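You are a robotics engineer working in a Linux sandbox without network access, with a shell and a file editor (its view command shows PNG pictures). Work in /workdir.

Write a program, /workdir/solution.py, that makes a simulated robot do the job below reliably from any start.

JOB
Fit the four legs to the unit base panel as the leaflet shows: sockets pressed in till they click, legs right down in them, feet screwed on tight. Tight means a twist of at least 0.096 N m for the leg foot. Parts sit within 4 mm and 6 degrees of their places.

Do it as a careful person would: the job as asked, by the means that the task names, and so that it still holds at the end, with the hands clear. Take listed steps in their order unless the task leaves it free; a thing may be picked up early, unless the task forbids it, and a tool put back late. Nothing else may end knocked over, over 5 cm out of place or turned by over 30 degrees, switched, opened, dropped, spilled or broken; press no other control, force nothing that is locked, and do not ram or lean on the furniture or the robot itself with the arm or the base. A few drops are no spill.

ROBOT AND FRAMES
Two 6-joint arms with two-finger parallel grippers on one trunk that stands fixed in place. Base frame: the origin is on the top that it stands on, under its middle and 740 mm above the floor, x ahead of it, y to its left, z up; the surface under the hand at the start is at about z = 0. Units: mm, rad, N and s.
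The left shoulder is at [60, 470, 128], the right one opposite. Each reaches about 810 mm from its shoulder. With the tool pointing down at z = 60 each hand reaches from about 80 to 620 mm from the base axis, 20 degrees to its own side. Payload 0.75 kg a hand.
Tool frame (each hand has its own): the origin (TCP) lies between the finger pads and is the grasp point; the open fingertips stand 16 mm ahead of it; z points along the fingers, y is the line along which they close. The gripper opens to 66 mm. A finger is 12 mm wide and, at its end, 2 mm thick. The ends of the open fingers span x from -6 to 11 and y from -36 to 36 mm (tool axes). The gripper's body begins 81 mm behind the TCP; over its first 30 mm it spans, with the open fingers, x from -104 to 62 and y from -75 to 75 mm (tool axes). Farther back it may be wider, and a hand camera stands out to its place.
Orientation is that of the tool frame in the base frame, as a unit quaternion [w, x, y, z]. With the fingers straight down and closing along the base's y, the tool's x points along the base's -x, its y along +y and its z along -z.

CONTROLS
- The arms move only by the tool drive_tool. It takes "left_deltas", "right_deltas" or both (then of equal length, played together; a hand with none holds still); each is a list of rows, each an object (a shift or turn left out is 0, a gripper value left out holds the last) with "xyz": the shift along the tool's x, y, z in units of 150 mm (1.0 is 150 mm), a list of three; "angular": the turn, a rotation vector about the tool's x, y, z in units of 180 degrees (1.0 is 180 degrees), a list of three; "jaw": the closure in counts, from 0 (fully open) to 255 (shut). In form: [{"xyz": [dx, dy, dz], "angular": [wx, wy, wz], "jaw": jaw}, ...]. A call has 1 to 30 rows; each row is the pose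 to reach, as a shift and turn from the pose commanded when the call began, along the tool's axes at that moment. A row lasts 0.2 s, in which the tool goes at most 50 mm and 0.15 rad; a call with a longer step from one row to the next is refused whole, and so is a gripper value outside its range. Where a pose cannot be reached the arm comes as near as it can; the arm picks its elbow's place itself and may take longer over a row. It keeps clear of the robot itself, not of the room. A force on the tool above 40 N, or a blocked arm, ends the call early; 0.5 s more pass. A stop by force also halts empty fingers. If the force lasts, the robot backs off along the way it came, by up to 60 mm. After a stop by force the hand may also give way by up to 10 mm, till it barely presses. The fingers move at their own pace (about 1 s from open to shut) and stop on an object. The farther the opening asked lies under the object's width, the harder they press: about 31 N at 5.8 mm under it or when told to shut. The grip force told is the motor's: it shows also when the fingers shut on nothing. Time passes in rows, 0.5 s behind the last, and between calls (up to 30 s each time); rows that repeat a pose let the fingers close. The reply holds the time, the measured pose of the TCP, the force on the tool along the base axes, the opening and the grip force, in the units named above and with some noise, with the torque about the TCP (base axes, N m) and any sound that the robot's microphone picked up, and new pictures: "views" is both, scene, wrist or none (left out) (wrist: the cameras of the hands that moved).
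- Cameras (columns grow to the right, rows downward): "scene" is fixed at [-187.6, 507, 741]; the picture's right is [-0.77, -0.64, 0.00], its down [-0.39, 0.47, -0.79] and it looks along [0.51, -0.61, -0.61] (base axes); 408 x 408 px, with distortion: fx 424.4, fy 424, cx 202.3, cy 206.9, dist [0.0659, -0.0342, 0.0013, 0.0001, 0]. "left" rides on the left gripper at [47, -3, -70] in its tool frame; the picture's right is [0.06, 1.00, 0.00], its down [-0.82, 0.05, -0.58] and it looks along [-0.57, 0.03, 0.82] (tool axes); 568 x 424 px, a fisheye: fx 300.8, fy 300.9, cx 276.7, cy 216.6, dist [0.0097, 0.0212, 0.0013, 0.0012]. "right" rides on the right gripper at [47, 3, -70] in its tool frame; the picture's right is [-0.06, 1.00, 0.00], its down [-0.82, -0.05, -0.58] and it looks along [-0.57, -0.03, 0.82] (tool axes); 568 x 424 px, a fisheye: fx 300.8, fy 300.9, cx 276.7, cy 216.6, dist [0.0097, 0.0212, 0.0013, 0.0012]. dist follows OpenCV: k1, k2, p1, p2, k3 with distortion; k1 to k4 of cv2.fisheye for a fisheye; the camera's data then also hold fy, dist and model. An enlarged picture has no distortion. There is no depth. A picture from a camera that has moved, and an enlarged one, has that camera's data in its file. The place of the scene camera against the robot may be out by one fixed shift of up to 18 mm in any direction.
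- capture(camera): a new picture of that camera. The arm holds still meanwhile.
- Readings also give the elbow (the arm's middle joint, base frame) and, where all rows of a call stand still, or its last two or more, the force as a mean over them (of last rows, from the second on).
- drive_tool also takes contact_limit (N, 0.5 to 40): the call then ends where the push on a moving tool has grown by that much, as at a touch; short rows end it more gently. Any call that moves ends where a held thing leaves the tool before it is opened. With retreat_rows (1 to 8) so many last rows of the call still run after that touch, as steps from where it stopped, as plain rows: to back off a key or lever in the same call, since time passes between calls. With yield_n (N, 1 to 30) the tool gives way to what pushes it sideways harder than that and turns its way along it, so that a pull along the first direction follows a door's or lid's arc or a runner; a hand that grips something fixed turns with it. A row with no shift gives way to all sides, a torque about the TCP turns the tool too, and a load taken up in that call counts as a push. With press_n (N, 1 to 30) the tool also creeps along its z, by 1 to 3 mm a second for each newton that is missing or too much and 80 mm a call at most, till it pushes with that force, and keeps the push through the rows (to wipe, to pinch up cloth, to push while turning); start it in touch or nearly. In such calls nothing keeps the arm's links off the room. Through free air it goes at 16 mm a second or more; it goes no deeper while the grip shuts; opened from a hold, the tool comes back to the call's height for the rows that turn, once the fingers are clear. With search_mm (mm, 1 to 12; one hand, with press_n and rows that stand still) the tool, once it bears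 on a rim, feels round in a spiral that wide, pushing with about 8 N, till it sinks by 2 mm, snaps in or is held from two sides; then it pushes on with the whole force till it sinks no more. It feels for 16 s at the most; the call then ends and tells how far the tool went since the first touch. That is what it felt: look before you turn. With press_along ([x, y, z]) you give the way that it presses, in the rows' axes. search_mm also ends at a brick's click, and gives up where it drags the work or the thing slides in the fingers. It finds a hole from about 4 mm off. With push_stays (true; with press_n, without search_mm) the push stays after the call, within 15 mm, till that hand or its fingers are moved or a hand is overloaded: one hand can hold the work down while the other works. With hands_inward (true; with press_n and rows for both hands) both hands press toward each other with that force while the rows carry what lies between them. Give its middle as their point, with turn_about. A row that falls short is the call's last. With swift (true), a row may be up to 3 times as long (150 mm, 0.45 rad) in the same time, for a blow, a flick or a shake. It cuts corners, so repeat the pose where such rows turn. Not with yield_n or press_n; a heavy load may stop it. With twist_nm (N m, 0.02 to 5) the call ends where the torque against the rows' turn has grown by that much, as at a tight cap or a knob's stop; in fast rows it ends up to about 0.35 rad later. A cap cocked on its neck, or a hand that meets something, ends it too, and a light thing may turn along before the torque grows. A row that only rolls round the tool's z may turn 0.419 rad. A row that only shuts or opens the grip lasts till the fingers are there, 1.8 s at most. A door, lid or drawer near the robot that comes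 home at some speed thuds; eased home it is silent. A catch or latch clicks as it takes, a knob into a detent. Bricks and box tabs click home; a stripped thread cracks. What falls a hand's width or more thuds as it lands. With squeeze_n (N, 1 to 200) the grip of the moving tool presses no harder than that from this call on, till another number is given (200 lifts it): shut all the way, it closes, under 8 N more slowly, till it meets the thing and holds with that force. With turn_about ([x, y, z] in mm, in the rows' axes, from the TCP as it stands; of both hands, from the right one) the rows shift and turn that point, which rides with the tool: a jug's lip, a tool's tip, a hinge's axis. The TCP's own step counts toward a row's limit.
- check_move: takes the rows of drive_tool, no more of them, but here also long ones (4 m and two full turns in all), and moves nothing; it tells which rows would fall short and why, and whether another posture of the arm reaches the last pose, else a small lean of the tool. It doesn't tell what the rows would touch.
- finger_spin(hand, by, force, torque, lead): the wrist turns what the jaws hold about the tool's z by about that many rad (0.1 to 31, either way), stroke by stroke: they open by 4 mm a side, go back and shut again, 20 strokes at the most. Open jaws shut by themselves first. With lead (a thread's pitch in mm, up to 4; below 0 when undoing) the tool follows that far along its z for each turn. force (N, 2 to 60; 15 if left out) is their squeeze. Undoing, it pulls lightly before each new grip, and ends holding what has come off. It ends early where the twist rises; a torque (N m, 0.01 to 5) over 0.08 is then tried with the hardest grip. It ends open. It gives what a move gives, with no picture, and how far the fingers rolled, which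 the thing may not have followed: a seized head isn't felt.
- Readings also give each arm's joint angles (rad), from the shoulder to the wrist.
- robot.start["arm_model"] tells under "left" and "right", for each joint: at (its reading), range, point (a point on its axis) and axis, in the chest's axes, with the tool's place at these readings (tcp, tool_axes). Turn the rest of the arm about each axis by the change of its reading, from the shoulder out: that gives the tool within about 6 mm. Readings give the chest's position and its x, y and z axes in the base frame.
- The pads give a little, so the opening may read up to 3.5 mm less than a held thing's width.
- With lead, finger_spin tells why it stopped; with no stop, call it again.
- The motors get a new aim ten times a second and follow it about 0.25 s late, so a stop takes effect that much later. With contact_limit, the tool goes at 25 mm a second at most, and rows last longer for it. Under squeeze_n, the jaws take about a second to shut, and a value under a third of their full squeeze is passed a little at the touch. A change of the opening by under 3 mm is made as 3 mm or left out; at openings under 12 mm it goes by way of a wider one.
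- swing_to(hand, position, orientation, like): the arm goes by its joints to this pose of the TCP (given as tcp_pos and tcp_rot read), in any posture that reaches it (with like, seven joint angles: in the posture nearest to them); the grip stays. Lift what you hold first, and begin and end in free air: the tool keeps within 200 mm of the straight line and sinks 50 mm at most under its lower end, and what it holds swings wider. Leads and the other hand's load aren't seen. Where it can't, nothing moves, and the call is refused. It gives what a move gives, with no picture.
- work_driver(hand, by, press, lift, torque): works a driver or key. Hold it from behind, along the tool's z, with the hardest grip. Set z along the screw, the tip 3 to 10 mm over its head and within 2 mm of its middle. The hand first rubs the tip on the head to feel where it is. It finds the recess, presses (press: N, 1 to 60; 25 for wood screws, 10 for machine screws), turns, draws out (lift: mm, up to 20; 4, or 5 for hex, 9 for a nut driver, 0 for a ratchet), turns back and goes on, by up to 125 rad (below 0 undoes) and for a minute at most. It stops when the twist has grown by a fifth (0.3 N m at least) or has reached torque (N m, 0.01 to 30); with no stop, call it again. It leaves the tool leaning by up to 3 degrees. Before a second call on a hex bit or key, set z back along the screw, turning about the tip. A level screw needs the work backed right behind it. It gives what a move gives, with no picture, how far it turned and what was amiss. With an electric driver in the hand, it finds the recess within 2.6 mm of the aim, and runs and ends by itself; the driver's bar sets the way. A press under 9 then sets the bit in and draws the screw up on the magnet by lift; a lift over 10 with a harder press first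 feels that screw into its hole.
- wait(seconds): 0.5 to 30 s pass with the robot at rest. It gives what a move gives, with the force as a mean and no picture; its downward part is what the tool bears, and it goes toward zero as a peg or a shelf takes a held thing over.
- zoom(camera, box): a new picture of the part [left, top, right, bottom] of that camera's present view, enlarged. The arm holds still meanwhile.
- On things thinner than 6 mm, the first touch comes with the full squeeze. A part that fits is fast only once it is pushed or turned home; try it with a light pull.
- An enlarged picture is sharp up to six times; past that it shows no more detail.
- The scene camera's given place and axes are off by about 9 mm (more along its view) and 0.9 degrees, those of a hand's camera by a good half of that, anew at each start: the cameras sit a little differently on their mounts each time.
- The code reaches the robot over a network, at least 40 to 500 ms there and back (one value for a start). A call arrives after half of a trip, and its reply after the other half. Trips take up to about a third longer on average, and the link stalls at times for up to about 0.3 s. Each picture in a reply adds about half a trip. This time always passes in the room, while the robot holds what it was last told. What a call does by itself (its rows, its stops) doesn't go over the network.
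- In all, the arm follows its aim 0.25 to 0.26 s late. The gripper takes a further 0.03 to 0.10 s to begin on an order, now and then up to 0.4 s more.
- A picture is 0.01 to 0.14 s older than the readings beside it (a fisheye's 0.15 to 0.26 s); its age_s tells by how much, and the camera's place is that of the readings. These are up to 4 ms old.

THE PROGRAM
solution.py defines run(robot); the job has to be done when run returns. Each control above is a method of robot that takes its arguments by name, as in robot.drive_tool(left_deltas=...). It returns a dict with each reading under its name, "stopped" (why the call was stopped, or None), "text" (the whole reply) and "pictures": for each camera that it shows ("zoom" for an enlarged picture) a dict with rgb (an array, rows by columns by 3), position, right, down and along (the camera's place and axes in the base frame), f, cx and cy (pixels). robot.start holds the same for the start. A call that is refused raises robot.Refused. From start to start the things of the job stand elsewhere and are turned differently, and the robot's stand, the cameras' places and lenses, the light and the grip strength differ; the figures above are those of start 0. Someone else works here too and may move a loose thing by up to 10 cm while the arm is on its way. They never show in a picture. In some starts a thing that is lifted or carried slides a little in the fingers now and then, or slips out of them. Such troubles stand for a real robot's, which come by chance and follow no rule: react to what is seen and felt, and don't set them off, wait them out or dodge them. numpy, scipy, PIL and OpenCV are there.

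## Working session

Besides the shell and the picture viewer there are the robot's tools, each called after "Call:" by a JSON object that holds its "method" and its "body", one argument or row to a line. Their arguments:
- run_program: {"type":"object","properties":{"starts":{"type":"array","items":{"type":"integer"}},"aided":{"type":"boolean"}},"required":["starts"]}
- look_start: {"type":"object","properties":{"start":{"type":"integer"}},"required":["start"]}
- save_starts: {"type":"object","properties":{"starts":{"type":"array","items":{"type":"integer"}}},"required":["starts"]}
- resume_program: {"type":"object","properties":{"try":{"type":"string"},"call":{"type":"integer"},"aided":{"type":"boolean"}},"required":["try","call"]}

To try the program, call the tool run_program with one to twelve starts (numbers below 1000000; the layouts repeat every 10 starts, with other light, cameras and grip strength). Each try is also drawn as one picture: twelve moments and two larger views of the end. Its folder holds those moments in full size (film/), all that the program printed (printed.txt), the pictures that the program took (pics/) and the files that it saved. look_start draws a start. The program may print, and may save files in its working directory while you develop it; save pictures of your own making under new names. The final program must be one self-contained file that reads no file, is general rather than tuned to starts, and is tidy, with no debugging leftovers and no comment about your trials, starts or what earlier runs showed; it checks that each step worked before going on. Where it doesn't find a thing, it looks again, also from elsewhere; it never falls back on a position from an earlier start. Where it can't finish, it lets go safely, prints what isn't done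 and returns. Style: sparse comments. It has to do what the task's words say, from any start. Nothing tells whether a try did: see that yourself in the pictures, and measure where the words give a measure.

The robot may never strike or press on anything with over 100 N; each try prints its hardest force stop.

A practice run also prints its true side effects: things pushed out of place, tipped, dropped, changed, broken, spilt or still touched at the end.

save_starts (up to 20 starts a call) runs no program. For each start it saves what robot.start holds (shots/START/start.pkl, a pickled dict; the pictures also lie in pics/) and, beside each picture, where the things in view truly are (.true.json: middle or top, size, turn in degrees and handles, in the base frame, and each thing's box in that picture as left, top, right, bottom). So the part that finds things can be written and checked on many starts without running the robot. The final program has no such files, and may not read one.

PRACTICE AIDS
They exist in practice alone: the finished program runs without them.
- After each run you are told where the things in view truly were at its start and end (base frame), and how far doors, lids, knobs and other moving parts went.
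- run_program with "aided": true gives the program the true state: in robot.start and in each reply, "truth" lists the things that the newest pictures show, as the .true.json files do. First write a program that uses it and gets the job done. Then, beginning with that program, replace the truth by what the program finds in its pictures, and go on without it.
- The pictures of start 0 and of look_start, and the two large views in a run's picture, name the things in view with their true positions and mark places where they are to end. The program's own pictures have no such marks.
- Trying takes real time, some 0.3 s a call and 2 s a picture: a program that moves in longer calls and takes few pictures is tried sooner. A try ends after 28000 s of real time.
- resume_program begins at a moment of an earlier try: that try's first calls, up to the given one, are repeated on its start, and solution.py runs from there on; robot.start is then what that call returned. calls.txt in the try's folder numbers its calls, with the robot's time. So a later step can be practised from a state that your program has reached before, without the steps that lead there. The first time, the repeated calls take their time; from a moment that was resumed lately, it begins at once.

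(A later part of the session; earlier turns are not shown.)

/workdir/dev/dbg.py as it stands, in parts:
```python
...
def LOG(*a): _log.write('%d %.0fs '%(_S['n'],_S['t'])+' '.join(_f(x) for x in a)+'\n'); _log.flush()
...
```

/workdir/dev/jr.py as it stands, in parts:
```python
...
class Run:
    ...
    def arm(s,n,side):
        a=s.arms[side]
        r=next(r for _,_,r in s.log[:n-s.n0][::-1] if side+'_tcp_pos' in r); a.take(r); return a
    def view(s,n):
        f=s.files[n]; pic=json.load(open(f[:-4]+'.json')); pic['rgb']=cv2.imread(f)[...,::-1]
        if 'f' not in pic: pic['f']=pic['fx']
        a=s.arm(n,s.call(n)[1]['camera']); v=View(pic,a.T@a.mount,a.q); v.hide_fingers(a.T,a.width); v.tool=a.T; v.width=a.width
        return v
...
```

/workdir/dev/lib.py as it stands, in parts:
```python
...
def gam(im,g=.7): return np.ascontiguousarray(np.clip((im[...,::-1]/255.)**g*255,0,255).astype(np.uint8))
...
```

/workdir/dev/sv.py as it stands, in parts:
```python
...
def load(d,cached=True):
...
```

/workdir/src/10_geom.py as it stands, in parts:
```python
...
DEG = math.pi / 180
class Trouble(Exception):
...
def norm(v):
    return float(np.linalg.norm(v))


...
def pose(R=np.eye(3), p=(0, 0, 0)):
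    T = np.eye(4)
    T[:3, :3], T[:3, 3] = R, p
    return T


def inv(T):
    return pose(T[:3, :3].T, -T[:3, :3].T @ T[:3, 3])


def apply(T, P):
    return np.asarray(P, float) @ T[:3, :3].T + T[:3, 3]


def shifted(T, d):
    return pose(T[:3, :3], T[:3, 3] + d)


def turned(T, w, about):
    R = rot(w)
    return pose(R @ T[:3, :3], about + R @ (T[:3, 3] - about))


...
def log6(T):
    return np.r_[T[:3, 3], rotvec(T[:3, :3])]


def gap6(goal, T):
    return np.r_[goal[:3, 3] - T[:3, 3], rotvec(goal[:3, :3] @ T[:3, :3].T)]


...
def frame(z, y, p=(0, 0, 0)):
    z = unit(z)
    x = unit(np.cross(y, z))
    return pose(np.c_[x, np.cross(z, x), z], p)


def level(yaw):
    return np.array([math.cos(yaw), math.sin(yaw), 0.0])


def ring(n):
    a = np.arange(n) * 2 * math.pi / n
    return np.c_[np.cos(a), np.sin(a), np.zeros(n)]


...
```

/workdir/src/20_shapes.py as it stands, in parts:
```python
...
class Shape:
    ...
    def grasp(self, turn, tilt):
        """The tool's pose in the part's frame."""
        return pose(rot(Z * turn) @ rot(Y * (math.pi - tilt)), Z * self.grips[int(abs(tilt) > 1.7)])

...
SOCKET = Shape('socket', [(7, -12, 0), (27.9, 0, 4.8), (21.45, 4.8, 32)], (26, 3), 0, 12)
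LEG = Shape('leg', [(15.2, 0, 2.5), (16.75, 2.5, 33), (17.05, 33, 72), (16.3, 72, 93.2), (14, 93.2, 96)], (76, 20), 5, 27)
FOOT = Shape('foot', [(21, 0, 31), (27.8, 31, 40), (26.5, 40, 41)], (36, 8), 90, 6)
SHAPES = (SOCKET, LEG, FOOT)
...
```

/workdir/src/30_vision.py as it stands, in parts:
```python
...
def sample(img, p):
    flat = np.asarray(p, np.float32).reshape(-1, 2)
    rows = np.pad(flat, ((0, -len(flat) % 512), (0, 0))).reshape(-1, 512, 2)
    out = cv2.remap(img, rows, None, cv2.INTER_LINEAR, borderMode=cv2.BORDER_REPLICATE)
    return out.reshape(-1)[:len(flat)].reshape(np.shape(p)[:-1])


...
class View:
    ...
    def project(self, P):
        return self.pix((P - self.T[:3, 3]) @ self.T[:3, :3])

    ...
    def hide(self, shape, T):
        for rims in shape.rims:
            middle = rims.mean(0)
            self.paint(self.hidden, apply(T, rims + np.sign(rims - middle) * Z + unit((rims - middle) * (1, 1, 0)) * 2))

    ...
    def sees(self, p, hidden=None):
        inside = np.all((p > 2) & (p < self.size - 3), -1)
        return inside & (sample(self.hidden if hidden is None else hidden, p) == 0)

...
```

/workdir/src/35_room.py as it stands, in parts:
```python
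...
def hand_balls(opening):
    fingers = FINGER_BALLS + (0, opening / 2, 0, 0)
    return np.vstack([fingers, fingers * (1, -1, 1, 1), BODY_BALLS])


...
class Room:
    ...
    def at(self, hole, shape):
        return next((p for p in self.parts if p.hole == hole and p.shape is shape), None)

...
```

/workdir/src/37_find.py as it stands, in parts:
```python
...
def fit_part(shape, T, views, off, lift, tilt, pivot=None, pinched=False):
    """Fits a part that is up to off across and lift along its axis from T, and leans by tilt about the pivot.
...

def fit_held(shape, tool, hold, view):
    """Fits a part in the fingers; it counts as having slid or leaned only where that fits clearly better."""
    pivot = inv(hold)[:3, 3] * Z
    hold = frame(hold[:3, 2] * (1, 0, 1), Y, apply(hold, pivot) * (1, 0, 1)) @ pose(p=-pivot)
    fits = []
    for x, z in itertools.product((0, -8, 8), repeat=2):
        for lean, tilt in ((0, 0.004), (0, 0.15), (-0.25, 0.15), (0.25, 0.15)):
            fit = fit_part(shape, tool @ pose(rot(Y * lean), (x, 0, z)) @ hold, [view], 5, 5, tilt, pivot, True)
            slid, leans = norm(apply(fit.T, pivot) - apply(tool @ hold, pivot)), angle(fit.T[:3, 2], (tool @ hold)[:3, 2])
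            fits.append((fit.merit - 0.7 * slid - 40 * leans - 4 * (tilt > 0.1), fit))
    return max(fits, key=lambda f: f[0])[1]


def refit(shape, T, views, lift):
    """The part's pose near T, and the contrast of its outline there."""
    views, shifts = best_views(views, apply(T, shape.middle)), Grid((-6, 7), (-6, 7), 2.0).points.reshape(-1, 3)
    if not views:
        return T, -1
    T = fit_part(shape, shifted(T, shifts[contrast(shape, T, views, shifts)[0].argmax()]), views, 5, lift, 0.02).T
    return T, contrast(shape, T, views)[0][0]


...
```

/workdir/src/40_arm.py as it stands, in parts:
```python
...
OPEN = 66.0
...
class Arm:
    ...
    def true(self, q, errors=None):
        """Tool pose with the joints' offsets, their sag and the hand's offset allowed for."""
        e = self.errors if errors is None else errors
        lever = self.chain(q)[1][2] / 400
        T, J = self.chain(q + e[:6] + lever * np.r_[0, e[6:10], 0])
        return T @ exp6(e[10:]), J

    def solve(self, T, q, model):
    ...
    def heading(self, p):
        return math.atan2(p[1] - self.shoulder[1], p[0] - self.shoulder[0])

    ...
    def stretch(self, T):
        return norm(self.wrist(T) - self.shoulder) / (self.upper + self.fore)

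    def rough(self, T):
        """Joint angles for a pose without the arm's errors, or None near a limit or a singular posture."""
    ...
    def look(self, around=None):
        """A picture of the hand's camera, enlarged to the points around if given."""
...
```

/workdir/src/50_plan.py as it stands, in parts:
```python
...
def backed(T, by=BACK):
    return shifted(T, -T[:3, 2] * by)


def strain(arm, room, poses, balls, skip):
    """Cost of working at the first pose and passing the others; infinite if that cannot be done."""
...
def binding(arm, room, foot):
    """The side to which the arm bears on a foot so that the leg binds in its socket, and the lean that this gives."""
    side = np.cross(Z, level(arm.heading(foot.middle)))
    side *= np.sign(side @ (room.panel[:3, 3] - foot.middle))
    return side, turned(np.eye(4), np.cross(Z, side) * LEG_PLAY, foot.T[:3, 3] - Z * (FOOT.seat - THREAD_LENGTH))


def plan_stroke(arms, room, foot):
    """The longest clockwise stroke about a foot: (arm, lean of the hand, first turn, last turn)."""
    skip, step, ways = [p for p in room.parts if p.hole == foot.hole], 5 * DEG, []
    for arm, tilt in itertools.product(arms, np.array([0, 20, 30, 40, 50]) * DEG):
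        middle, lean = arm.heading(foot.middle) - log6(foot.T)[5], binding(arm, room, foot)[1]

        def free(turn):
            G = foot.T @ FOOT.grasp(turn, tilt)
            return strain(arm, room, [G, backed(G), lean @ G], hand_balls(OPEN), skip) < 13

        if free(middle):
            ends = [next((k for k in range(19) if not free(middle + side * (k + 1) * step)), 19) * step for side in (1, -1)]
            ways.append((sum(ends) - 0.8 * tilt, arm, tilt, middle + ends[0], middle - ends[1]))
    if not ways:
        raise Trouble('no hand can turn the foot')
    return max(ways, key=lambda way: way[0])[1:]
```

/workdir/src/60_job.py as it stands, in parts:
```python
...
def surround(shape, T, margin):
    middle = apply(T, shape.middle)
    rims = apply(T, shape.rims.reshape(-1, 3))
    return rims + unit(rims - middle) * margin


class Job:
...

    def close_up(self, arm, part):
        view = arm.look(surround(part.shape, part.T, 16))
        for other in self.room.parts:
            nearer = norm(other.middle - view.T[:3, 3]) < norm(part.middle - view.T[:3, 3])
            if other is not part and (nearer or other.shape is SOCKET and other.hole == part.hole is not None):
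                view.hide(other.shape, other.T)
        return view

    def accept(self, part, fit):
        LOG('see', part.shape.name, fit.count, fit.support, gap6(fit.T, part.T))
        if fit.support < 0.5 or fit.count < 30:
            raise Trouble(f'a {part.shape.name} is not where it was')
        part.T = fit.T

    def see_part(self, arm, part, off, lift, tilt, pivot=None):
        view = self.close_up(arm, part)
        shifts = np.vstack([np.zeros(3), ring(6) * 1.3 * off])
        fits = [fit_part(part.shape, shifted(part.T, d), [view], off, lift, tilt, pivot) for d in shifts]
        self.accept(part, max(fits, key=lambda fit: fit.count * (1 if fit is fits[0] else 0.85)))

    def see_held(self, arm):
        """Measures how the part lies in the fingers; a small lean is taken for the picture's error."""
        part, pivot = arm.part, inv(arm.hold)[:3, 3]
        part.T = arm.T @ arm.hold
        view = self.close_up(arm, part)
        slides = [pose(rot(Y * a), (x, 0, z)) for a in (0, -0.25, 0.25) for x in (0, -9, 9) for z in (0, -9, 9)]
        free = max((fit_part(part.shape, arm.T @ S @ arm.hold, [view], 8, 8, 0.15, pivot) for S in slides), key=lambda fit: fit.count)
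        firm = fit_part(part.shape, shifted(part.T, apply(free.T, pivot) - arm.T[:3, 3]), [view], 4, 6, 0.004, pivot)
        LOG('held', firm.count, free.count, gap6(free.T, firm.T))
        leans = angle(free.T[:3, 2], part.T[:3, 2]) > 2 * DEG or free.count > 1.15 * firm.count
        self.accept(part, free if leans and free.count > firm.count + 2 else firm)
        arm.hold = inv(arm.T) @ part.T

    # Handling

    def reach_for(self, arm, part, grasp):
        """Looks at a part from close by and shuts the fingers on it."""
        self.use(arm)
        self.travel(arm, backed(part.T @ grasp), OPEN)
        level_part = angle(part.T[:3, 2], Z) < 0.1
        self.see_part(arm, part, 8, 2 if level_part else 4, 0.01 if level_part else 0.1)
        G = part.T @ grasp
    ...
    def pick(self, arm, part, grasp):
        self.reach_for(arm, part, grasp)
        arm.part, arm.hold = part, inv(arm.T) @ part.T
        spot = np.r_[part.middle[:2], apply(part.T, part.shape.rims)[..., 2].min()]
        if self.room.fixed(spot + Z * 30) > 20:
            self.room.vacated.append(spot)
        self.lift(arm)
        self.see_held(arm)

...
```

```bash
cd /workdir; cat dev/dg.py dev/jr.py dev/h1.py dev/lg.sh; ls dev runs
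```

```text
import sys,glob,re
for d in sorted(sum([glob.glob('/workdir/runs/%s*'%a) for a in sys.argv[1:]],[])):
    L=open(d+'/log.txt').read().split('\n'); print('==',d.split('/')[-1],L[-2].split()[:2])
    feet=[]; weak=[]; eng=None; carries=0; slides=[]; prev=''
    for l in L:
        w=l.split()
        if len(w)<3 or not w[0].isdigit(): continue
        k=w[2]
        if k=='----': carries+=1; prev='carry'
        if k=='truth' and w[3]=='placed' and 'DIFF' in l: eng=int(w[-1])
        if k=='strokes': feet.append(dict(h=w[3]+w[4][0],t=int(float(w[5])),s=int(float(w[6])),n=0,k=0,eng=eng,e=None,mz=''))
        if k=='stroke':
            f=feet[-1]; f['n']+=1
            if '-10.]' not in l: f['k']+=1; f['mz']=re.search(r'(True|False) (\S+) q6 (\S+)',l).group(0).replace('True','T').replace('False','F').replace(' q6 ','/')
        if k=='truth' and w[3]=='stroke' and 'DIFF' in l and feet[-1]['eng'] is not None: feet[-1]['e']=(int(w[-1])-feet[-1]['eng']+180)%360-180
        if k=='see':
            g=[float(x) for x in re.findall(r'-?\d+\.\d*',l.split('[')[1])]
            if float(w[5])<0.75: weak.append('%s:%s %s/%s'%(w[0],w[3],w[4],w[5]))
            if max(map(abs,g[:3]))>6 or max(map(abs,g[3:5]))>5: slides.append('%s:%s%s %.0fmm %.0fdeg'%(w[0],'held ' if prev=='held' else '',w[3],sum(x*x for x in g[:3])**.5,sum(x*x for x in g[3:5])**.5))
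        if k=='####' or (k=='!' and 'snap' not in l and 'torque grew' not in l): print('  ',w[0],' '.join(w[2:]).replace('drive_tool ','').replace('stopped in ','')[:105])
        prev=k
    print('   carries',carries,'|',' | '.join('%(h)s t%(t)d s%(s)d n%(n)d k%(k)d short=%(e)s %(mz)s'%f for f in feet[:6]))
    if weak: print('   weak',', '.join(weak[:8]))
    if slides: print('   moved',', '.join(slides[:8]))
exec(open('/workdir/dev/lib.py').read())
import os
class Run:
    def __init__(s,d):
        s.d=d=glob.glob('/workdir/runs/'+d+'*')[0]; s.log=pickle.load(open(d+'/log.pkl','rb')); s.arms={}
        s.n0=int(open(d+'/n0.txt').read()) if os.path.exists(d+'/n0.txt') else 0
        s.states=pickle.load(open(d+'/states.pkl','rb')); st=s.states[max(s.states)]; s.panel=st['panel']; s.parts=st['parts']
        for dic in st['arms']:
            a=Arm.__new__(Arm); a.__dict__.update(dic); s.arms[a.side]=a; a.wide['rgb']=np.full((424,568,3),100,np.uint8)
        fs=[f for f in sorted(glob.glob(d+'/pics/*.png'),key=lambda f:int(os.path.basename(f).split('_')[0]))]
        ks=[i for i,(n,kw,r) in enumerate(s.log) if n in('capture','zoom')]
        s.files={k+1+s.n0:f for k,f in zip(ks,fs[len(fs)-len(ks):])}
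    def call(s,n): return s.log[n-1-s.n0]
    def room(s,n):
        st=s.states[max(k for k in s.states if k<=n)]; r=Room([a.shoulder for a in s.arms.values()]); r.panel,r.leaflet,r.vacated,r.unknown=st['panel'],st['leaflet'],st['vacated'],False
        for name,T,hole,done,_ in st['parts']:
            p=Part(next(x for x in SHAPES if x.name==name),T); p.hole,p.done=hole,done; r.parts.append(p)
        return r
    def arm(s,n,side):
        a=s.arms[side]
        r=next(r for _,_,r in s.log[:n-s.n0][::-1] if side+'_tcp_pos' in r); a.take(r); return a
    def view(s,n):
        f=s.files[n]; pic=json.load(open(f[:-4]+'.json')); pic['rgb']=cv2.imread(f)[...,::-1]
        if 'f' not in pic: pic['f']=pic['fx']
        a=s.arm(n,s.call(n)[1]['camera']); v=View(pic,a.T@a.mount,a.q); v.hide_fingers(a.T,a.width); v.tool=a.T; v.width=a.width
        return v
    def survey(s,a,b): return [s.view(n) for n in s.files if a<n<=b and s.call(n)[0]=='capture' and s.call(n)[1]['camera']!='scene']
    def sheet(s,ns,cols=4,f=.5):
        ims=[]
        for n in ns:
            im=gam(cv2.imread(s.files[n])[...,::-1],.6); cv2.putText(im,str(n),(5,25),0,.9,(0,0,255),2); ims.append(im)
        sheet(ims,cols,f=f)
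def overlay(v,S,T,col=(0,0,255),im=None):
    im=gam(v.rgb,.6) if im is None else im
    p=v.project(apply(T,S.outline(apply(inv(T),v.T[:3,3]))[0])); dots(im,p[v.sees(p)],col); return im
exec(open('/workdir/dev/jr.py').read())
SH={s.name:s for s in SHAPES}; ims=[]; stats=[]
for r in sys.argv[1:]:
    R=Run(r)
    for o in pickle.load(open(R.d+'/sees.pkl','rb')):
        if o['kind']!='held': continue
        v=R.view(o['n']); S=SH[o['shape']]
        for n,T,h in o['others']: v.hide(SH[n],T)
        t0=time.time(); f=fit_held(S,v.tool,o['hold'],v); piv=inv(o['hold'])[:3,3]*Z
        def dl(A,B): return np.r_[v.tool[:3,:3].T@(apply(A,piv)-apply(B,piv)),np.degrees(v.tool[:3,:3].T@swing(B[:3,2],A[:3,2]))[:2]]
        d,e=dl(f.T,o['T']),dl(f.T,o['fit']); stats.append(np.r_[f.count,f.support,abs(e),time.time()-t0])
        if abs(e).max()>3 or abs(d).max()>4 or f.support<.8 or f.count<45:
            print(r[-1],o['n'],S.name,'new',f.count,round(f.support,2),'old',o['count'],round(o['support'],2),'vs prior',d.round(0),'vs old',e.round(0))
            im=overlay(v,S,f.T); cv2.putText(im,r[-1]+':%d'%o['n'],(5,35),0,1.2,(0,0,255),2); ims.append(im)
print(np.percentile(stats,[5,50,95],0)); sheet(ims[:20],5,f=.45)
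#!/bin/bash
# lg.sh RUN FROM-pattern [extra grep -v args]: compact log
r=$1; p=$2; shift 2
sed -n "/$p/,\$p" /workdir/runs/$r*/log.txt | grep -v -e '^  [ F]' -e '^Trace' "$@" | sed "s/; panel.*; DIFF/ DIFF/; s/; panel.*//; s/\.0\([],]\)/\1/g; s/^\([0-9]*\) [0-9]*s /\1 /; s/  */ /g; s/'//g" | cut -c1-170
dev:
an1.py
an2.py
an3.py
an4.py
an5.py
an6.py
an7.py
an8.py
an9.py
b1.py
b2.py
b3.py
b4.py
b5.py
b6.py
base.py
build.sh
c1.py
c2.py
c3.py
c4.py
c5.py
c6.py
c7.py
cal.py
cal0.pkl
dbg.py
dg.py
exp1.py
exp2.py
exp3.py
exp4.py
exp5.py
exp6.py
exp7.py
exph.py
h1.py
jr.py
lg.sh
lib.py
mk16.py
pics.py
rec.py
replay.py
resume.sh
s1.py
s2.py
st.sh
sv.py
t1.py
t2.py
t3.py
t4.py

runs:
002_start0
003_start0
004_start0
005_start1
005_start6
006_start1
007_start0
008_start0
009_start0
010_start0
011_start2
011_start3
011_start6
011_start7
012_start10
012_start11
012_start14
012_start15
012_start18
012_start19
013_start0
014_start0
015_start0
016_start0
017_start0
018_start0
019_start0
020_start0
021_start0
022_start0
023_start0
024_start1
024_start2
024_start3
024_start6
024_start7
```

```bash
cd /workdir; python3 dev/dg.py 024; cat dev/lib.py; dev/lg.sh 024_start7 'carry socket' -e ' sunk' | head -30
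```

```text
== 024_start1 ['1258', '1662s']
   carries 14 | 3r t50 s120 n11 k1 short=-1 T 0.43/45 | 1r t30 s170 n8 k1 short=0 T 0.24/31 | 2r t0 s190 n7 k1 short=0 T 0.20/38 | 0r t0 s190 n7 k1 short=1 T 0.54/50
   weak 385:leg 96/0.60, 1045:foot 80/0.71, 1056:foot 47/0.73
   moved 219:held socket 3mm 7deg, 286:held socket 3mm 9deg, 385:held leg 12mm 11deg, 389:held leg 16mm 15deg, 1056:held foot 11mm 20deg
== 024_start2 ['1222', '2102s']
   204 ! row 3 (right hand): the force on the tool passed its limit at 47 N (the readings are from after the sto
   carries 13 | 3r t50 s120 n11 k1 short=0 T 0.54/66 | 1r t30 s160 n9 k1 short=0 T 0.23/34 | 2r t0 s190 n7 k1 short=0 T 0.25/45 | 0r t0 s190 n7 k1 short=1 T 0.44/52
   weak 191:socket 94/0.64, 466:foot 76/0.72
   moved 191:held socket 12mm 2deg, 206:held socket 9mm 10deg, 277:held socket 2mm 12deg
== 024_start3 ['1238', '1692s']
   carries 13 | 3r t50 s120 n11 k1 short=0 T 0.59/57 | 1r t20 s160 n9 k1 short=1 T 0.27/31 | 2r t0 s190 n7 k1 short=0 T 0.35/41 | 0r t0 s190 n7 k1 short=1 T 0.25/51
   weak 193:socket 91/0.64, 216:socket 88/0.57, 301:leg 145/0.72, 546:foot 109/0.74, 1022:foot 81/0.74, 1033:foot 51/0.70
   moved 193:held socket 6mm 7deg, 197:held socket 11mm 4deg, 216:held socket 15mm 2deg, 277:held socket 5mm 14deg, 1033:held foot 6mm 10deg
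== 024_start6 ['1230', '1777s']
   carries 14 | 3l t50 s130 n10 k1 short=1 T 0.49/-41 | 1l t0 s190 n7 k1 short=0 T 0.08/-30 | 2r t0 s190 n7 k1 short=0 T 0.46/49 | 0r t0 s190 n7 k1 short=0 T 0.22/39
   weak 347:leg 105/0.62, 719:foot 76/0.73
   moved 222:held socket 2mm 10deg, 293:held socket 2mm 9deg
== 024_start7 ['1239', '1853s']
   136 ! row 8 (left hand): the force on the tool passed its limit at 40 N (the readings are from after the stop
   473 #### trouble the hand cannot turn the foot
   672 #### trouble the hand cannot turn the foot
   797 #### trouble the hand cannot turn the foot
   997 #### trouble the hand cannot turn the foot
   1089 #### trouble the hand cannot turn the foot
   1164 #### trouble the hand cannot turn the foot
   1239 #### trouble the hand cannot turn the foot
   carries 9 | 3r t50 s140 n0 k0 short=None  | 3r t50 s140 n0 k0 short=None  | 3l t50 s140 n3 k0 short=-55  | 3r t50 s140 n0 k0 short=None  | 3r t50 s140 n1 k0 short=166  | 3r t50 s140 n0 k0 short=None 
   weak 278:leg 137/0.69, 1156:foot 111/0.74
   moved 119:held socket 6mm 0deg, 250:held socket 2mm 6deg, 273:socket 8mm 0deg
import glob,pickle,json,sys,time
for _f in sorted(glob.glob('/workdir/src/[0-8]*.py')): exec(compile(open(_f).read(),_f,'exec'))
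DEBUG=False
np.set_printoptions(suppress=True,linewidth=220,precision=2)
def rp(r,h):
    w,x,y,z=r[h+'_tcp_rot']; return pose(Rotation.from_quat([x,y,z,w]).as_matrix(),r[h+'_tcp_pos'])
def gam(im,g=.7): return np.ascontiguousarray(np.clip((im[...,::-1]/255.)**g*255,0,255).astype(np.uint8))
def dots(im,p,col=(0,0,255),r=1):
    for a in p:
        if abs(a).max()<5000: cv2.circle(im,(int(round(a[0]*16)),int(round(a[1]*16))),int(r*16),col,-1,cv2.LINE_AA,4)
def sheet(ims,n,path='/workdir/v/z.png',f=1):
    h=max(i.shape[0] for i in ims);w=max(i.shape[1] for i in ims)
    ims=[np.pad(i,((0,h-i.shape[0]),(0,w-i.shape[1]),(0,0))) for i in ims]
    ims+=[ims[0]*0]*(-len(ims)%n)
    cv2.imwrite(path,cv2.resize(np.vstack([np.hstack(ims[i:i+n]) for i in range(0,len(ims),n)]),None,fx=f,fy=f,interpolation=cv2.INTER_AREA))
def plot(x,y,c=None,title='',w=260,h=220):
    im=np.full((h,w,3),255,np.uint8); x=np.asarray(x,float); y=np.asarray(y,float)
    x0,x1,y0,y1=x.min(),x.max()+1e-9,y.min(),y.max()+1e-9
    f=lambda a,b:(int(10+(a-x0)/(x1-x0)*(w-20)),int(h-10-(b-y0)/(y1-y0)*(h-40)))
    cv2.line(im,f(x0,0),f(x1,0),(200,200,200)); cv2.line(im,f(0,y0),f(0,y1),(200,200,200))
    for i in range(len(x)):
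        k=0 if c is None else float(np.clip(c[i],-1,1)); cv2.circle(im,f(x[i],y[i]),2,(int(max(-k,0)*255),int((1-abs(k))*170),int(max(k,0)*255)),-1)
    cv2.putText(im,'%s x %.3g..%.3g y %.3g..%.3g'%(title,x0,x1,y0,y1),(2,14),0,.38,(0,0,0),1); cv2.rectangle(im,(0,0),(w-1,h-1),(0,0,0))
    return im
102 ---- carry socket 3 left [369.4 139.6 27.8] 15.00 False
105 see socket 114 1.00 [ 0.1 -0.3 -0. -0.1 0. 0. ]
112 at [-0.4 0.2 0.5 0. 0.4 -0.3]
116 held 85 85 [-0. 0. 0. 0.1 0.3 0.1]
116 see socket 85 0.98 [ 0.3 -0.7 0.4 -0. 0. -0. ]
119 held 89 90 [ 0.1 -0.1 -0.1 -1.2 -1.1 -0.2]
119 see socket 89 1.00 [ 0.2 -0.1 -6.1 -0. -0. -0. ]
120 panel 118 1.00 [-0.6 3.6 -1.1 0.2 0.1 -0.8]
127 over [ 0.7 0.1 2.1 -0.3 0.4 0.2]
128 truth over socket [428, -10, 43] y-100 t2
134 press 19 True None [ -0. 1.6 -12.9 0.4 -0.1 0.3]
135 press 25 True None [ 0.2 2.3 -13.8 0.4 0.1 0.2]
136 ! drive_tool stopped in row 8 (left hand): the force on the tool passed its limit at 40 N (the readings are from after the stop); the commanded
136 press 30 False stopped in row 8 (left hand): the force on the tool passed its limit at 40 N (the readings are from after the stop); the commanded pose is now the meas
140 see socket 111 0.99 [-1.5 4. 0.6 -0.2 -0.1 -0. ]
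141 truth placed socket [428, -6, 29] y-100 t0
145 see socket 125 0.99 [ 0.3 -1.1 0.3 -0.1 -0. 0. ]
152 at [ 0.3 0.6 1.2 -0.3 -0.1 0.4]
154 ! drive_tool heard: snap
154 press 19 True snap None [-0.4 0.9 -1.4 0.7 -0.3 -0.6]
158 see socket 126 0.99 [-0.2 0.6 -1.4 -0.1 0. 0. ]
159 truth placed socket [428, -6, 28] y-99 t0
159 ---- carry socket 1 left [370.6 224.4 27.9] 0.00 False
162 see socket 109 1.00 [-0.3 -0.6 -0. -0.1 0. -0. ]
169 at [-0.1 0.3 0.2 -0.1 -0.1 0.5]
173 held 80 81 [ 0. -0. 0.2 -0.8 -0.9 -0.1]
173 see socket 80 1.00 [ 0.9 0.2 0.5 -0. 0. -0. ]
176 held 81 82 [-0. -0. 0. -0.3 -0.1 -0.2]
176 see socket 81 1.00 [-0.4 -0.8 0.7 -0. -0. -0. ]
177 panel 196 0.98 [-0.3 3.7 -0.1 -0.2 -0.2 0.5]
```

View /workdir/start0/pics/000_scene.png

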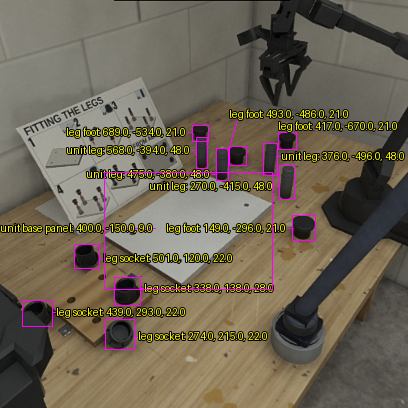

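```bash
cd /workdir; cat > dev/k1.py <<'E'
exec(open('/workdir/dev/jr.py').read())
R=Run('024_start7'); print(sorted(R.states))
for n in (473,797):
    room=R.room(n-1); foot=room.at(3,FOOT)
    arms=[R.arm(n,'right'),R.arm(n,'left')]
    t=time.time(); arm,tilt,first,last=plan_stroke(arms,room,foot); print(arm.side,tilt/DEG,first/DEG,last/DEG,time.time()-t,foot.middle)
    print(arm.limits.T, arm.crook, arm.errors)
    for a in np.linspace(first,last,8):
        G=foot.T@FOOT.grasp(a,tilt); q0=arm.rough(G); q=arm.solve(G,q0,arm.true)
        print(round(a/DEG),round(arm.stretch(G),3),q0,q)
E
python3 dev/k1.py
```

```text
[102, 141, 159, 198, 236, 274, 313, 354, 391, 428, 462, 536, 598, 660, 735, 861, 923, 985, 1060, 1152, 1227, 1242]
right 50.0 121.8344703787306 -18.165529621269382 0.21794366836547852 [423.36  -1.75 135.65]
[[-3.05 -1.82  0.03 -3.05 -1.83 -3.05]
 [ 3.05  1.22  3.11  3.05  2.2   3.05]] 0.19600217936075515 [-0.01 -0.    0.    0.01  0.04  0.02  0.   -0.    0.    0.    0.06  0.52 -0.33  0.   -0.    0.  ]
122 0.959 [ 0.65  0.82  0.77  0.87  1.49 -1.53] [ 0.66  0.83  0.75  0.86  1.46 -1.54]
102 0.878 [ 0.68  0.59  1.2   0.89  1.08 -1.43] [ 0.69  0.6   1.18  0.87  1.05 -1.44]
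82 0.812 [ 0.75  0.44  1.44  0.84  0.71 -1.19] [ 0.75  0.45  1.43  0.82  0.68 -1.2 ]
62 0.776 [ 0.85  0.37  1.56  0.47  0.4  -0.59] [ 0.86  0.37  1.55  0.47  0.37 -0.61]
42 0.776 [ 0.97  0.37  1.56 -0.47  0.4   0.59] [ 0.97  0.37  1.56 -0.46  0.37  0.55]
22 0.812 [ 1.07  0.44  1.44 -0.84  0.71  1.19] [ 1.08  0.44  1.44 -0.84  0.67  1.16]
2 0.878 [ 1.14  0.59  1.2  -0.88  1.08  1.43] [ 1.15  0.59  1.2  -0.89  1.04  1.41]
-18 0.959 [ 1.17  0.82  0.77 -0.87  1.49  1.53] [ 1.18  0.82  0.78 -0.87  1.45  1.51]
left 50.0 17.5482868173693 -122.4517131826307 0.30718278884887695 [426.12   1.5  132.61]
[[-3.05 -1.82  0.03 -3.05 -1.83 -3.05]
 [ 3.05  1.22  3.11  3.05  2.2   3.05]] 0.1958755055462782 [ 0.06  0.   -0.01 -0.14 -0.    0.01 -0.    0.   -0.01  0.   -0.19 -0.21  0.67 -0.    0.   -0.  ]
18 0.958 [ 1.17  0.83  0.78 -0.87  1.48  1.54] [ 1.11  0.81  0.8  -0.74  1.47  1.54]
-2 0.877 [ 1.14  0.6   1.2  -0.89  1.07  1.44] [ 1.08  0.58  1.21 -0.75  1.07  1.44]
-22 0.811 [ 1.07  0.45  1.44 -0.85  0.7   1.21] [ 1.01  0.43  1.46 -0.71  0.69  1.2 ]
-42 0.774 [ 0.97  0.37  1.57 -0.49  0.39  0.61] [ 0.91  0.36  1.58 -0.34  0.38  0.59]
-62 0.774 [ 0.85  0.38  1.57  0.49  0.39 -0.61] [ 0.79  0.36  1.57  0.65  0.39 -0.64]
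-82 0.811 [ 0.74  0.45  1.44  0.86  0.7  -1.21] [ 0.68  0.44  1.45  1.    0.71 -1.22]
-102 0.877 [ 0.68  0.6   1.2   0.89  1.07 -1.44] [ 0.62  0.59  1.2   1.04  1.08 -1.45]
-122 0.958 [ 0.65  0.83  0.78  0.87  1.48 -1.54] [ 0.59  0.83  0.77  1.02  1.49 -1.54]
```

```bash
cd /workdir; cat > dev/k1.py <<'E'
exec(open('/workdir/dev/jr.py').read())
for r,n in (('024_start7',473),('024_start7',797),('024_start1',560),('024_start2',560),('024_start3',560),('024_start6',560)):
    R=Run(r)
    room=R.room(n-1); foot=room.at(3,FOOT)
    if foot is None: print('none'); continue
    arms=[R.arm(n,'right'),R.arm(n,'left')]
    skip, step = [p for p in room.parts if p.hole == foot.hole], 5 * DEG
    out=[]
    for arm, tilt in itertools.product(arms, np.array([0, 20, 30, 40, 45, 50]) * DEG):
        middle, lean = arm.heading(foot.middle) - log6(foot.T)[5], binding(arm, room, foot)[1]
        def free(turn):
            G = foot.T @ FOOT.grasp(turn, tilt)
            return strain(arm, room, [G, backed(G), lean @ G], hand_balls(OPEN), skip) < 13
        if free(middle):
            ends = [next((k for k in range(19) if not free(middle + side * (k + 1) * step)), 19) * step for side in (1, -1)]
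            out.append('%s t%d s%d q5=%.2f'%(arm.side[0],round(tilt/DEG),round(sum(ends)/DEG),arm.rough(foot.T@FOOT.grasp(middle,tilt))[4]))
    print(r,foot.middle.round(),' | '.join(out))
E
python3 dev/k1.py
```

```text
024_start7 [423.  -2. 136.] r t20 s70 q5=1.25 | r t30 s110 q5=0.93 | r t40 s130 q5=0.63 | r t45 s130 q5=0.49 | r t50 s140 q5=0.34 | l t20 s70 q5=1.24 | l t30 s110 q5=0.92 | l t40 s130 q5=0.62 | l t45 s130 q5=0.47 | l t50 s135 q5=0.33
024_start7 [426.   2. 133.] r t20 s70 q5=1.24 | r t30 s110 q5=0.92 | r t40 s130 q5=0.62 | r t45 s130 q5=0.47 | r t50 s130 q5=0.33 | l t20 s70 q5=1.23 | l t30 s110 q5=0.92 | l t40 s130 q5=0.62 | l t45 s130 q5=0.47 | l t50 s140 q5=0.32
024_start1 [476. -11. 135.] r t30 s90 q5=1.00 | r t40 s110 q5=0.68 | r t45 s120 q5=0.53 | r t50 s120 q5=0.38 | l t30 s70 q5=1.03 | l t40 s100 q5=0.70 | l t45 s110 q5=0.55 | l t50 s115 q5=0.40
024_start2 [481.  -5. 135.] r t30 s80 q5=1.03 | r t40 s100 q5=0.71 | r t45 s110 q5=0.56 | r t50 s120 q5=0.41 | l t30 s70 q5=1.03 | l t40 s100 q5=0.70 | l t45 s110 q5=0.55 | l t50 s115 q5=0.40
024_start3 [475.  -6. 136.] r t30 s80 q5=1.02 | r t40 s110 q5=0.70 | r t45 s110 q5=0.55 | r t50 s120 q5=0.40 | l t30 s80 q5=1.03 | l t40 s100 q5=0.71 | l t45 s110 q5=0.55 | l t50 s120 q5=0.40
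024_start6 [485.  34. 136.] r t30 s0 q5=1.18 | r t40 s70 q5=0.80 | r t45 s90 q5=0.64 | r t50 s95 q5=0.48 | l t20 s40 q5=1.30 | l t30 s100 q5=0.96 | l t40 s120 q5=0.65 | l t45 s120 q5=0.50 | l t50 s130 q5=0.36
```

```bash
cd /workdir; python3 - <<'E'
import glob,json,collections
for d in sorted(glob.glob('shots/*'),key=lambda s:int(s.split('/')[-1]))[:10]:
    seen={}
    for f in glob.glob(d+'/pics/*.true.json'):
        j=json.load(open(f)); 
        for x in (j if isinstance(j,list) else j.get('things',[])):
            c=x.get('centre') or x.get('middle') or x.get('top')
            seen[(x['name'],round(c[0]),round(c[1]))]=(x['name'].split()[-1],round(c[2]),round(x.get('tilt',0)))
    print(d,dict(collections.Counter(seen.values())))
E
cat dev/replay.py | head -40
```

```text
shots/0 {('leg', 48, 0): 4, ('socket', 22, 0): 2, ('foot', 21, 0): 4, ('socket', 22, 29): 1, ('socket', 28, 0): 1, ('panel', 9, 0): 1}
shots/1 {('leg', 48, 0): 4, ('socket', 22, 29): 3, ('foot', 21, 0): 4, ('socket', 28, 0): 1, ('panel', 9, 0): 1}
shots/2 {('leg', 48, 0): 4, ('socket', 28, 0): 3, ('foot', 21, 0): 4, ('socket', 22, 0): 1, ('panel', 9, 0): 1, ('leaflet', 133, 0): 1}
shots/3 {('leg', 48, 0): 4, ('socket', 22, 0): 1, ('foot', 21, 0): 4, ('socket', 28, 0): 3, ('panel', 9, 0): 1}
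shots/4 {('leg', 48, 0): 4, ('socket', 22, 29): 2, ('foot', 21, 0): 4, ('socket', 28, 0): 2, ('panel', 9, 0): 1}
shots/5 {('leg', 48, 0): 4, ('socket', 22, 0): 2, ('foot', 21, 0): 4, ('socket', 22, 29): 1, ('socket', 28, 0): 1, ('panel', 9, 0): 1}
shots/6 {('leg', 48, 0): 4, ('socket', 22, 0): 2, ('foot', 21, 0): 4, ('socket', 22, 29): 2, ('panel', 9, 0): 1}
shots/7 {('leg', 48, 0): 4, ('socket', 28, 0): 3, ('foot', 21, 0): 4, ('socket', 22, 0): 1}
shots/8 {('leg', 48, 0): 4, ('socket', 23, 14): 1, ('foot', 21, 0): 4, ('socket', 22, 29): 1, ('socket', 22, 0): 1, ('socket', 28, 0): 1, ('panel', 9, 0): 1}
shots/9 {('leg', 48, 0): 4, ('socket', 22, 29): 2, ('foot', 21, 0): 4, ('socket', 22, 0): 1, ('socket', 28, 0): 1, ('panel', 9, 0): 1}
# replays a run with its own solution.py and records the inputs of the close-up fits
import sys,os,glob,pickle,json,base64,zlib,cv2,numpy as np
d=glob.glob('/workdir/runs/'+sys.argv[1]+'*')[0]; os.chdir('/tmp'); ns={}
exec(compile(open(d+'/solution.py').read(),'sol','exec'),ns)
log=pickle.load(open(d+'/log.pkl','rb')); st=pickle.load(open(d+'/states.pkl','rb')); n0=min(st)
fs=sorted(glob.glob(d+'/pics/*.png'),key=lambda f:int(os.path.basename(f).split('_')[0])); ks=[i for i,(n,kw,r) in enumerate(log) if n in('capture','zoom')]
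files=dict(zip(ks,fs[len(fs)-len(ks):]))
class End(BaseException): pass
class Rb:
    Refused=KeyError; start={'truth':any('truth' in r for _,_,r in log[:3])}; i=n0; first=True
    def __getattr__(s,name):
        def call(**kw):
            if s.first:
                s.first=False; out={}
                for _,_,r in log[:n0]: out.update(r)
                return out
            if s.i>=len(log) or log[s.i][0]!=name: raise End()
            r=dict(log[s.i][2])
            if s.i in files:
                f=files[s.i]; pic=json.load(open(f[:-4]+'.json')); pic['rgb']=cv2.imread(f)[...,::-1]; pic.setdefault('f',pic.get('fx'))
                r['pictures']={'zoom' if name=='zoom' else kw['camera']:pic}
            s.i+=1; ns['_S']['n']=s.i; return r
        return call
rb=Rb(); ns['RESUME']=base64.b64encode(zlib.compress(pickle.dumps((n0,st[n0])))); job=ns['restore'](rb); out=[]
J=ns['Job']
def rec(kind,arm,part,args):
    out.append(dict(kind=kind,shape=part.shape.name,T=(arm.T@arm.hold if kind=='held' else part.T).copy(),hold=arm.hold,hole=part.hole,args=args,
        others=[(p.shape.name,p.T.copy(),p.hole) for p in job.room.parts if p is not part]))
sh,sp,ac=J.see_held,J.see_part,J.accept
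J.see_held=lambda s,a:(rec('held',a,a.part,()),sh(s,a))[1]
J.see_part=lambda s,a,p,*x:(rec('part',a,p,x),sp(s,a,p,*x))[1]
def accept(s,p,f): out[-1].update(n=rb.i,fit=f.T,count=f.count,support=f.support); ac(s,p,f)
J.accept=accept
try:
    while job.missing(): job.advance(*job.missing()[0])
except (End,ns['Trouble']) as e: print('ended',rb.i,repr(e))
pickle.dump([o for o in out if 'n' in o],open(d+'/sees.pkl','wb')); print(d,len(out),rb.i,len(log))
```

```bash
cd /workdir; cat > dev/k2.py <<'E'
exec(open('/workdir/dev/jr.py').read())
ims=[];un=[]
for r in ('024_start1','024_start2','024_start3','024_start6','024_start7'):
    R=Run(r); k=0
    for o in pickle.load(open(R.d+'/sees.pkl','rb')):
        if o['kind']!='part' or o['shape']!='leg' or o['hole'] is not None: continue
        k+=1
        if k>2: break
        v=R.view(o['n']); T=o['fit']; eye=apply(inv(T),v.T[:3,3]); h=math.atan2(eye[1],eye[0])
        z=np.arange(96,0,-.25); th=h+np.linspace(-1,1,100)
        P=np.stack([16.75*np.cos(th)[None]+0*z[:,None],16.75*np.sin(th)[None]+0*z[:,None],z[:,None]+0*th[None]],-1)
        u=sample(v.red,v.project(apply(T,P)))
        un.append(cv2.cvtColor(np.clip(u/np.median(u)*100,0,255).astype(np.uint8),cv2.COLOR_GRAY2BGR))
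        if k==1: ims.append(cv2.resize(gam(v.rgb,.55),(200,200),interpolation=cv2.INTER_AREA))
a=np.hstack(ims); b=np.hstack(un); w=max(a.shape[1],b.shape[1])
cv2.imwrite('v/z.png',np.vstack([np.pad(x,((0,0),(0,w-x.shape[1]),(0,0))) for x in (a,b)]))
E
python3 dev/k2.py
```

```text
(no output)
```

View /workdir/v/z.png

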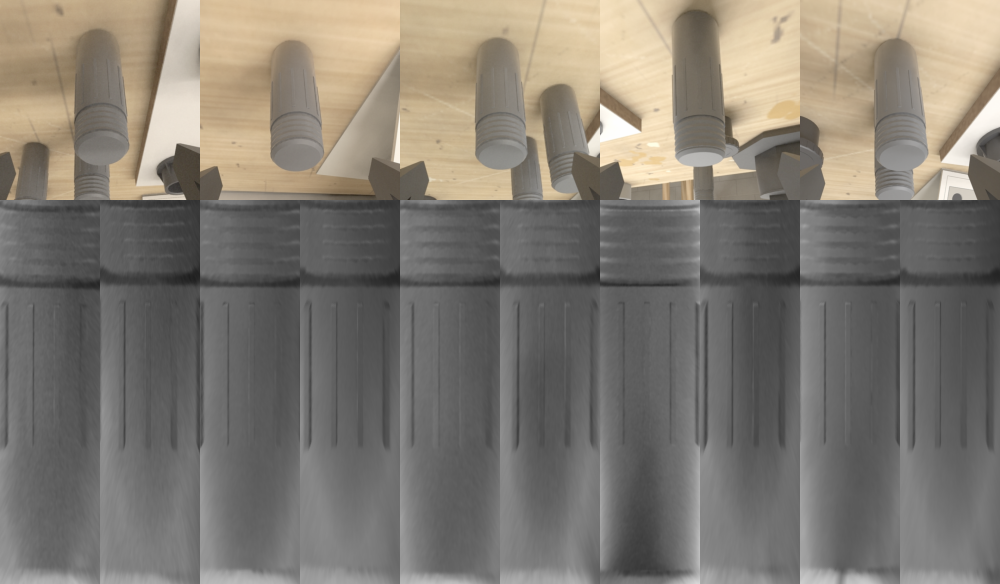

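```bash
cd /workdir; python3 - <<'E'
import re
def sub(f,a,b,n=1):
    s=open(f).read(); assert s.count(a)>=1,(f,a); assert n==0 or s.count(a)==n,(f,a,s.count(a)); open(f,'w').write(s.replace(a,b))
F='src/37_find.py'
sub(F,'''def fit_held(shape, tool, hold, view):
    """Fits a part in the fingers; it counts as having slid or leaned only where that fits clearly better."""
    pivot = inv(hold)[:3, 3] * Z
    hold = frame(hold[:3, 2] * (1, 0, 1), Y, apply(hold, pivot) * (1, 0, 1)) @ pose(p=-pivot)
    fits = []
''','''def centred(hold):
    """The nearest hold that the two pads allow."""
    pivot = inv(hold)[:3, 3] * Z
    return frame(hold[:3, 2] * (1, 0, 1), Y, apply(hold, pivot) * (1, 0, 1)) @ pose(p=-pivot)


def fit_held(shape, tool, hold, view):
    """Fits a part in the fingers; it counts as having slid or leaned only where that fits clearly better."""
    pivot, hold, fits = inv(hold)[:3, 3] * Z, centred(hold), []
''')
sub(F,'''def refit(shape''','''def threading(T, view):
    """How strongly the upper end of a leg at T shows the rings of a thread."""
    eye = apply(inv(T), view.T[:3, 3])
    facing = np.array([level(math.atan2(eye[1], eye[0]) + a) for a in np.linspace(-0.7, 0.7, 15)])
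    p = view.project(apply(T, 16.5 * facing + np.arange(71, 91, 0.5)[:, None, None] * Z))
    lines = view.sees(p).all(0)
    if lines.sum() < 4:
        return 0.0
    shade = np.log(sample(view.red, p)[:, lines].mean(1) + 5)
    return float(np.std(shade[4:-4] - (shade[:-8] + shade[8:] + 2 * shade[:-8] * 0 ) / 2)) if False else float(np.std(shade[4:-4] - np.convolve(shade, np.full(9, 1 / 9), 'valid')))


def refit(shape''')
sub(F,"    return float(np.std(shade[4:-4] - (shade[:-8] + shade[8:] + 2 * shade[:-8] * 0 ) / 2)) if False else float(np.std(shade[4:-4] - np.convolve(shade, np.full(9, 1 / 9), 'valid')))","    return float(np.std(shade[4:-4] - np.convolve(shade, np.full(9, 1 / 9), 'valid')))")
F='src/50_plan.py'
sub(F,"np.array([0, 20, 30, 40, 50]) * DEG","np.array([0, 20, 30, 37, 44]) * DEG")
sub(F,"hand_balls(OPEN), skip) < 13\n","hand_balls(OPEN), skip) < 13 and arm.rough(G)[4] > 0.52\n")
E
cat > dev/k2.py <<'E'
exec(open('/workdir/dev/jr.py').read())
SH={s.name:s for s in SHAPES}
out=[]; dif=[]
for r in ('024_start1','024_start2','024_start3','024_start6','024_start7'):
    R=Run(r)
    for o in pickle.load(open(R.d+'/sees.pkl','rb')):
        if o['kind']!='part': continue
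        v=R.view(o['n']); S=SH[o['shape']]; mid=apply(o['T'],S.middle)
        for n,T,h in o['others']:
            if norm(apply(T,SH[n].middle)-v.T[:3,3])<norm(mid-v.T[:3,3]) or (n=='socket' and h==o['hole'] is not None): v.hide(SH[n],T)
        if o['shape']=='leg' and o['hole'] is None:
            T=o['fit']; out.append((threading(T,v),threading(turned(T,T[:3,0]*math.pi,apply(T,LEG.middle)),v)))
        off=o['args'][0]
        fits=[fit_part(S,shifted(o['T'],d),[v],*o['args']) for d in np.vstack([np.zeros(3), ring(6) * 1.3 * off])]
        a=max(fits,key=lambda f:f.count*(1 if f is fits[0] else .85)); b=max(fits,key=lambda f:f.merit+12*(f is fits[0]))
        if norm(gap6(a.T,b.T)[:3])>1 : print(r[-1],o['n'],S.name,a.count,round(a.support,2),b.count,round(b.support,2),gap6(a.T,o['T'])[:3],gap6(b.T,o['T'])[:3])
print((np.array(out).T*1000).round(0))
E
time python3 dev/k2.py
```

```text
6 721 leg 82 0.81 94 0.91 [-0.31  1.24  0.32] [-0.83 -1.18  0.35]
6 879 leg 60 0.87 66 0.97 [0.16 0.11 0.2 ] [1.46 0.03 0.16]
[[61. 62. 23. 22. 72. 60. 35. 73. 70. 53. 37. 25. 91. 49. 31. 35. 64. 56. 23.  1.]
 [ 3.  2.  1.  1.  1.  1.  1.  1.  2.  1.  1.  1.  3.  1.  1.  0.  2.  1.  0.  0.]]
real	0m31.178s
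user	0m29.509s
sys	0m0.489s
```

```bash
cd /workdir; cat > dev/ed.py <<'E'
def sub(f,a,b,n=1):
    f='/workdir/src/'+f if '/' not in f else f
    s=open(f).read(); assert s.count(a)==n,(f,a,s.count(a)); open(f,'w').write(s.replace(a,b))
def between(f,a,b,new):
    f='/workdir/src/'+f
    s=open(f).read(); i=s.index(a); j=s.index(b,i) if b else len(s); open(f,'w').write(s[:i]+new+s[j:])
E
python3 - <<'E'
exec(open('/workdir/dev/ed.py').read())
F='60_job.py'
between(F,'    def close_up(self, arm, part):','    # Handling','''    def close_up(self, arm, part):
        view = arm.look(surround(part.shape, part.T, 16))
        for other in self.room.parts:
            nearer = norm(other.middle - view.T[:3, 3]) < norm(part.middle - view.T[:3, 3])
            if other is not part and (nearer or part is arm.part or other.shape is SOCKET and other.hole == part.hole is not None):
                view.hide(other.shape, other.T)
        return view

    def accept(self, part, fit):
        LOG('see', part.shape.name, fit.count, fit.support, gap6(fit.T, part.T))
        if fit.support < 0.5 or fit.count < 30:
            raise Trouble(f'a {part.shape.name} is not where it was')
        part.T = fit.T

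    def see_part(self, arm, part, off, lift, tilt, pivot=None):
        view = self.close_up(arm, part)
        shifts = np.vstack([np.zeros(3), ring(6) * 1.3 * off])
        fits = [fit_part(part.shape, shifted(part.T, d), [view], off, lift, tilt, pivot) for d in shifts]
        self.accept(part, max(fits, key=lambda fit: fit.merit + 12 * (fit is fits[0])))
        if part.shape is LEG and part.hole is None:
            flipped = turned(part.T, part.T[:3, 0] * math.pi, part.middle)
            LOG('thread', threading(part.T, view) * 1000, threading(flipped, view) * 1000)
            if threading(flipped, view) > 0.008 + 2 * threading(part.T, view):
                part.T = flipped
                raise Trouble('a leg has its thread at the other end')

    def see_held(self, arm):
        """Measures how the part lies in the fingers."""
        part = arm.part
        part.T = arm.T @ arm.hold
        LOG('held')
        self.accept(part, fit_held(part.shape, arm.T, arm.hold, self.close_up(arm, part)))
        arm.hold = inv(arm.T) @ part.T

''')
sub(F,"arm.part, arm.hold = part, inv(arm.T) @ part.T","arm.part, arm.hold = part, centred(inv(arm.T) @ part.T)")
E
```

```text
(no output)
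```

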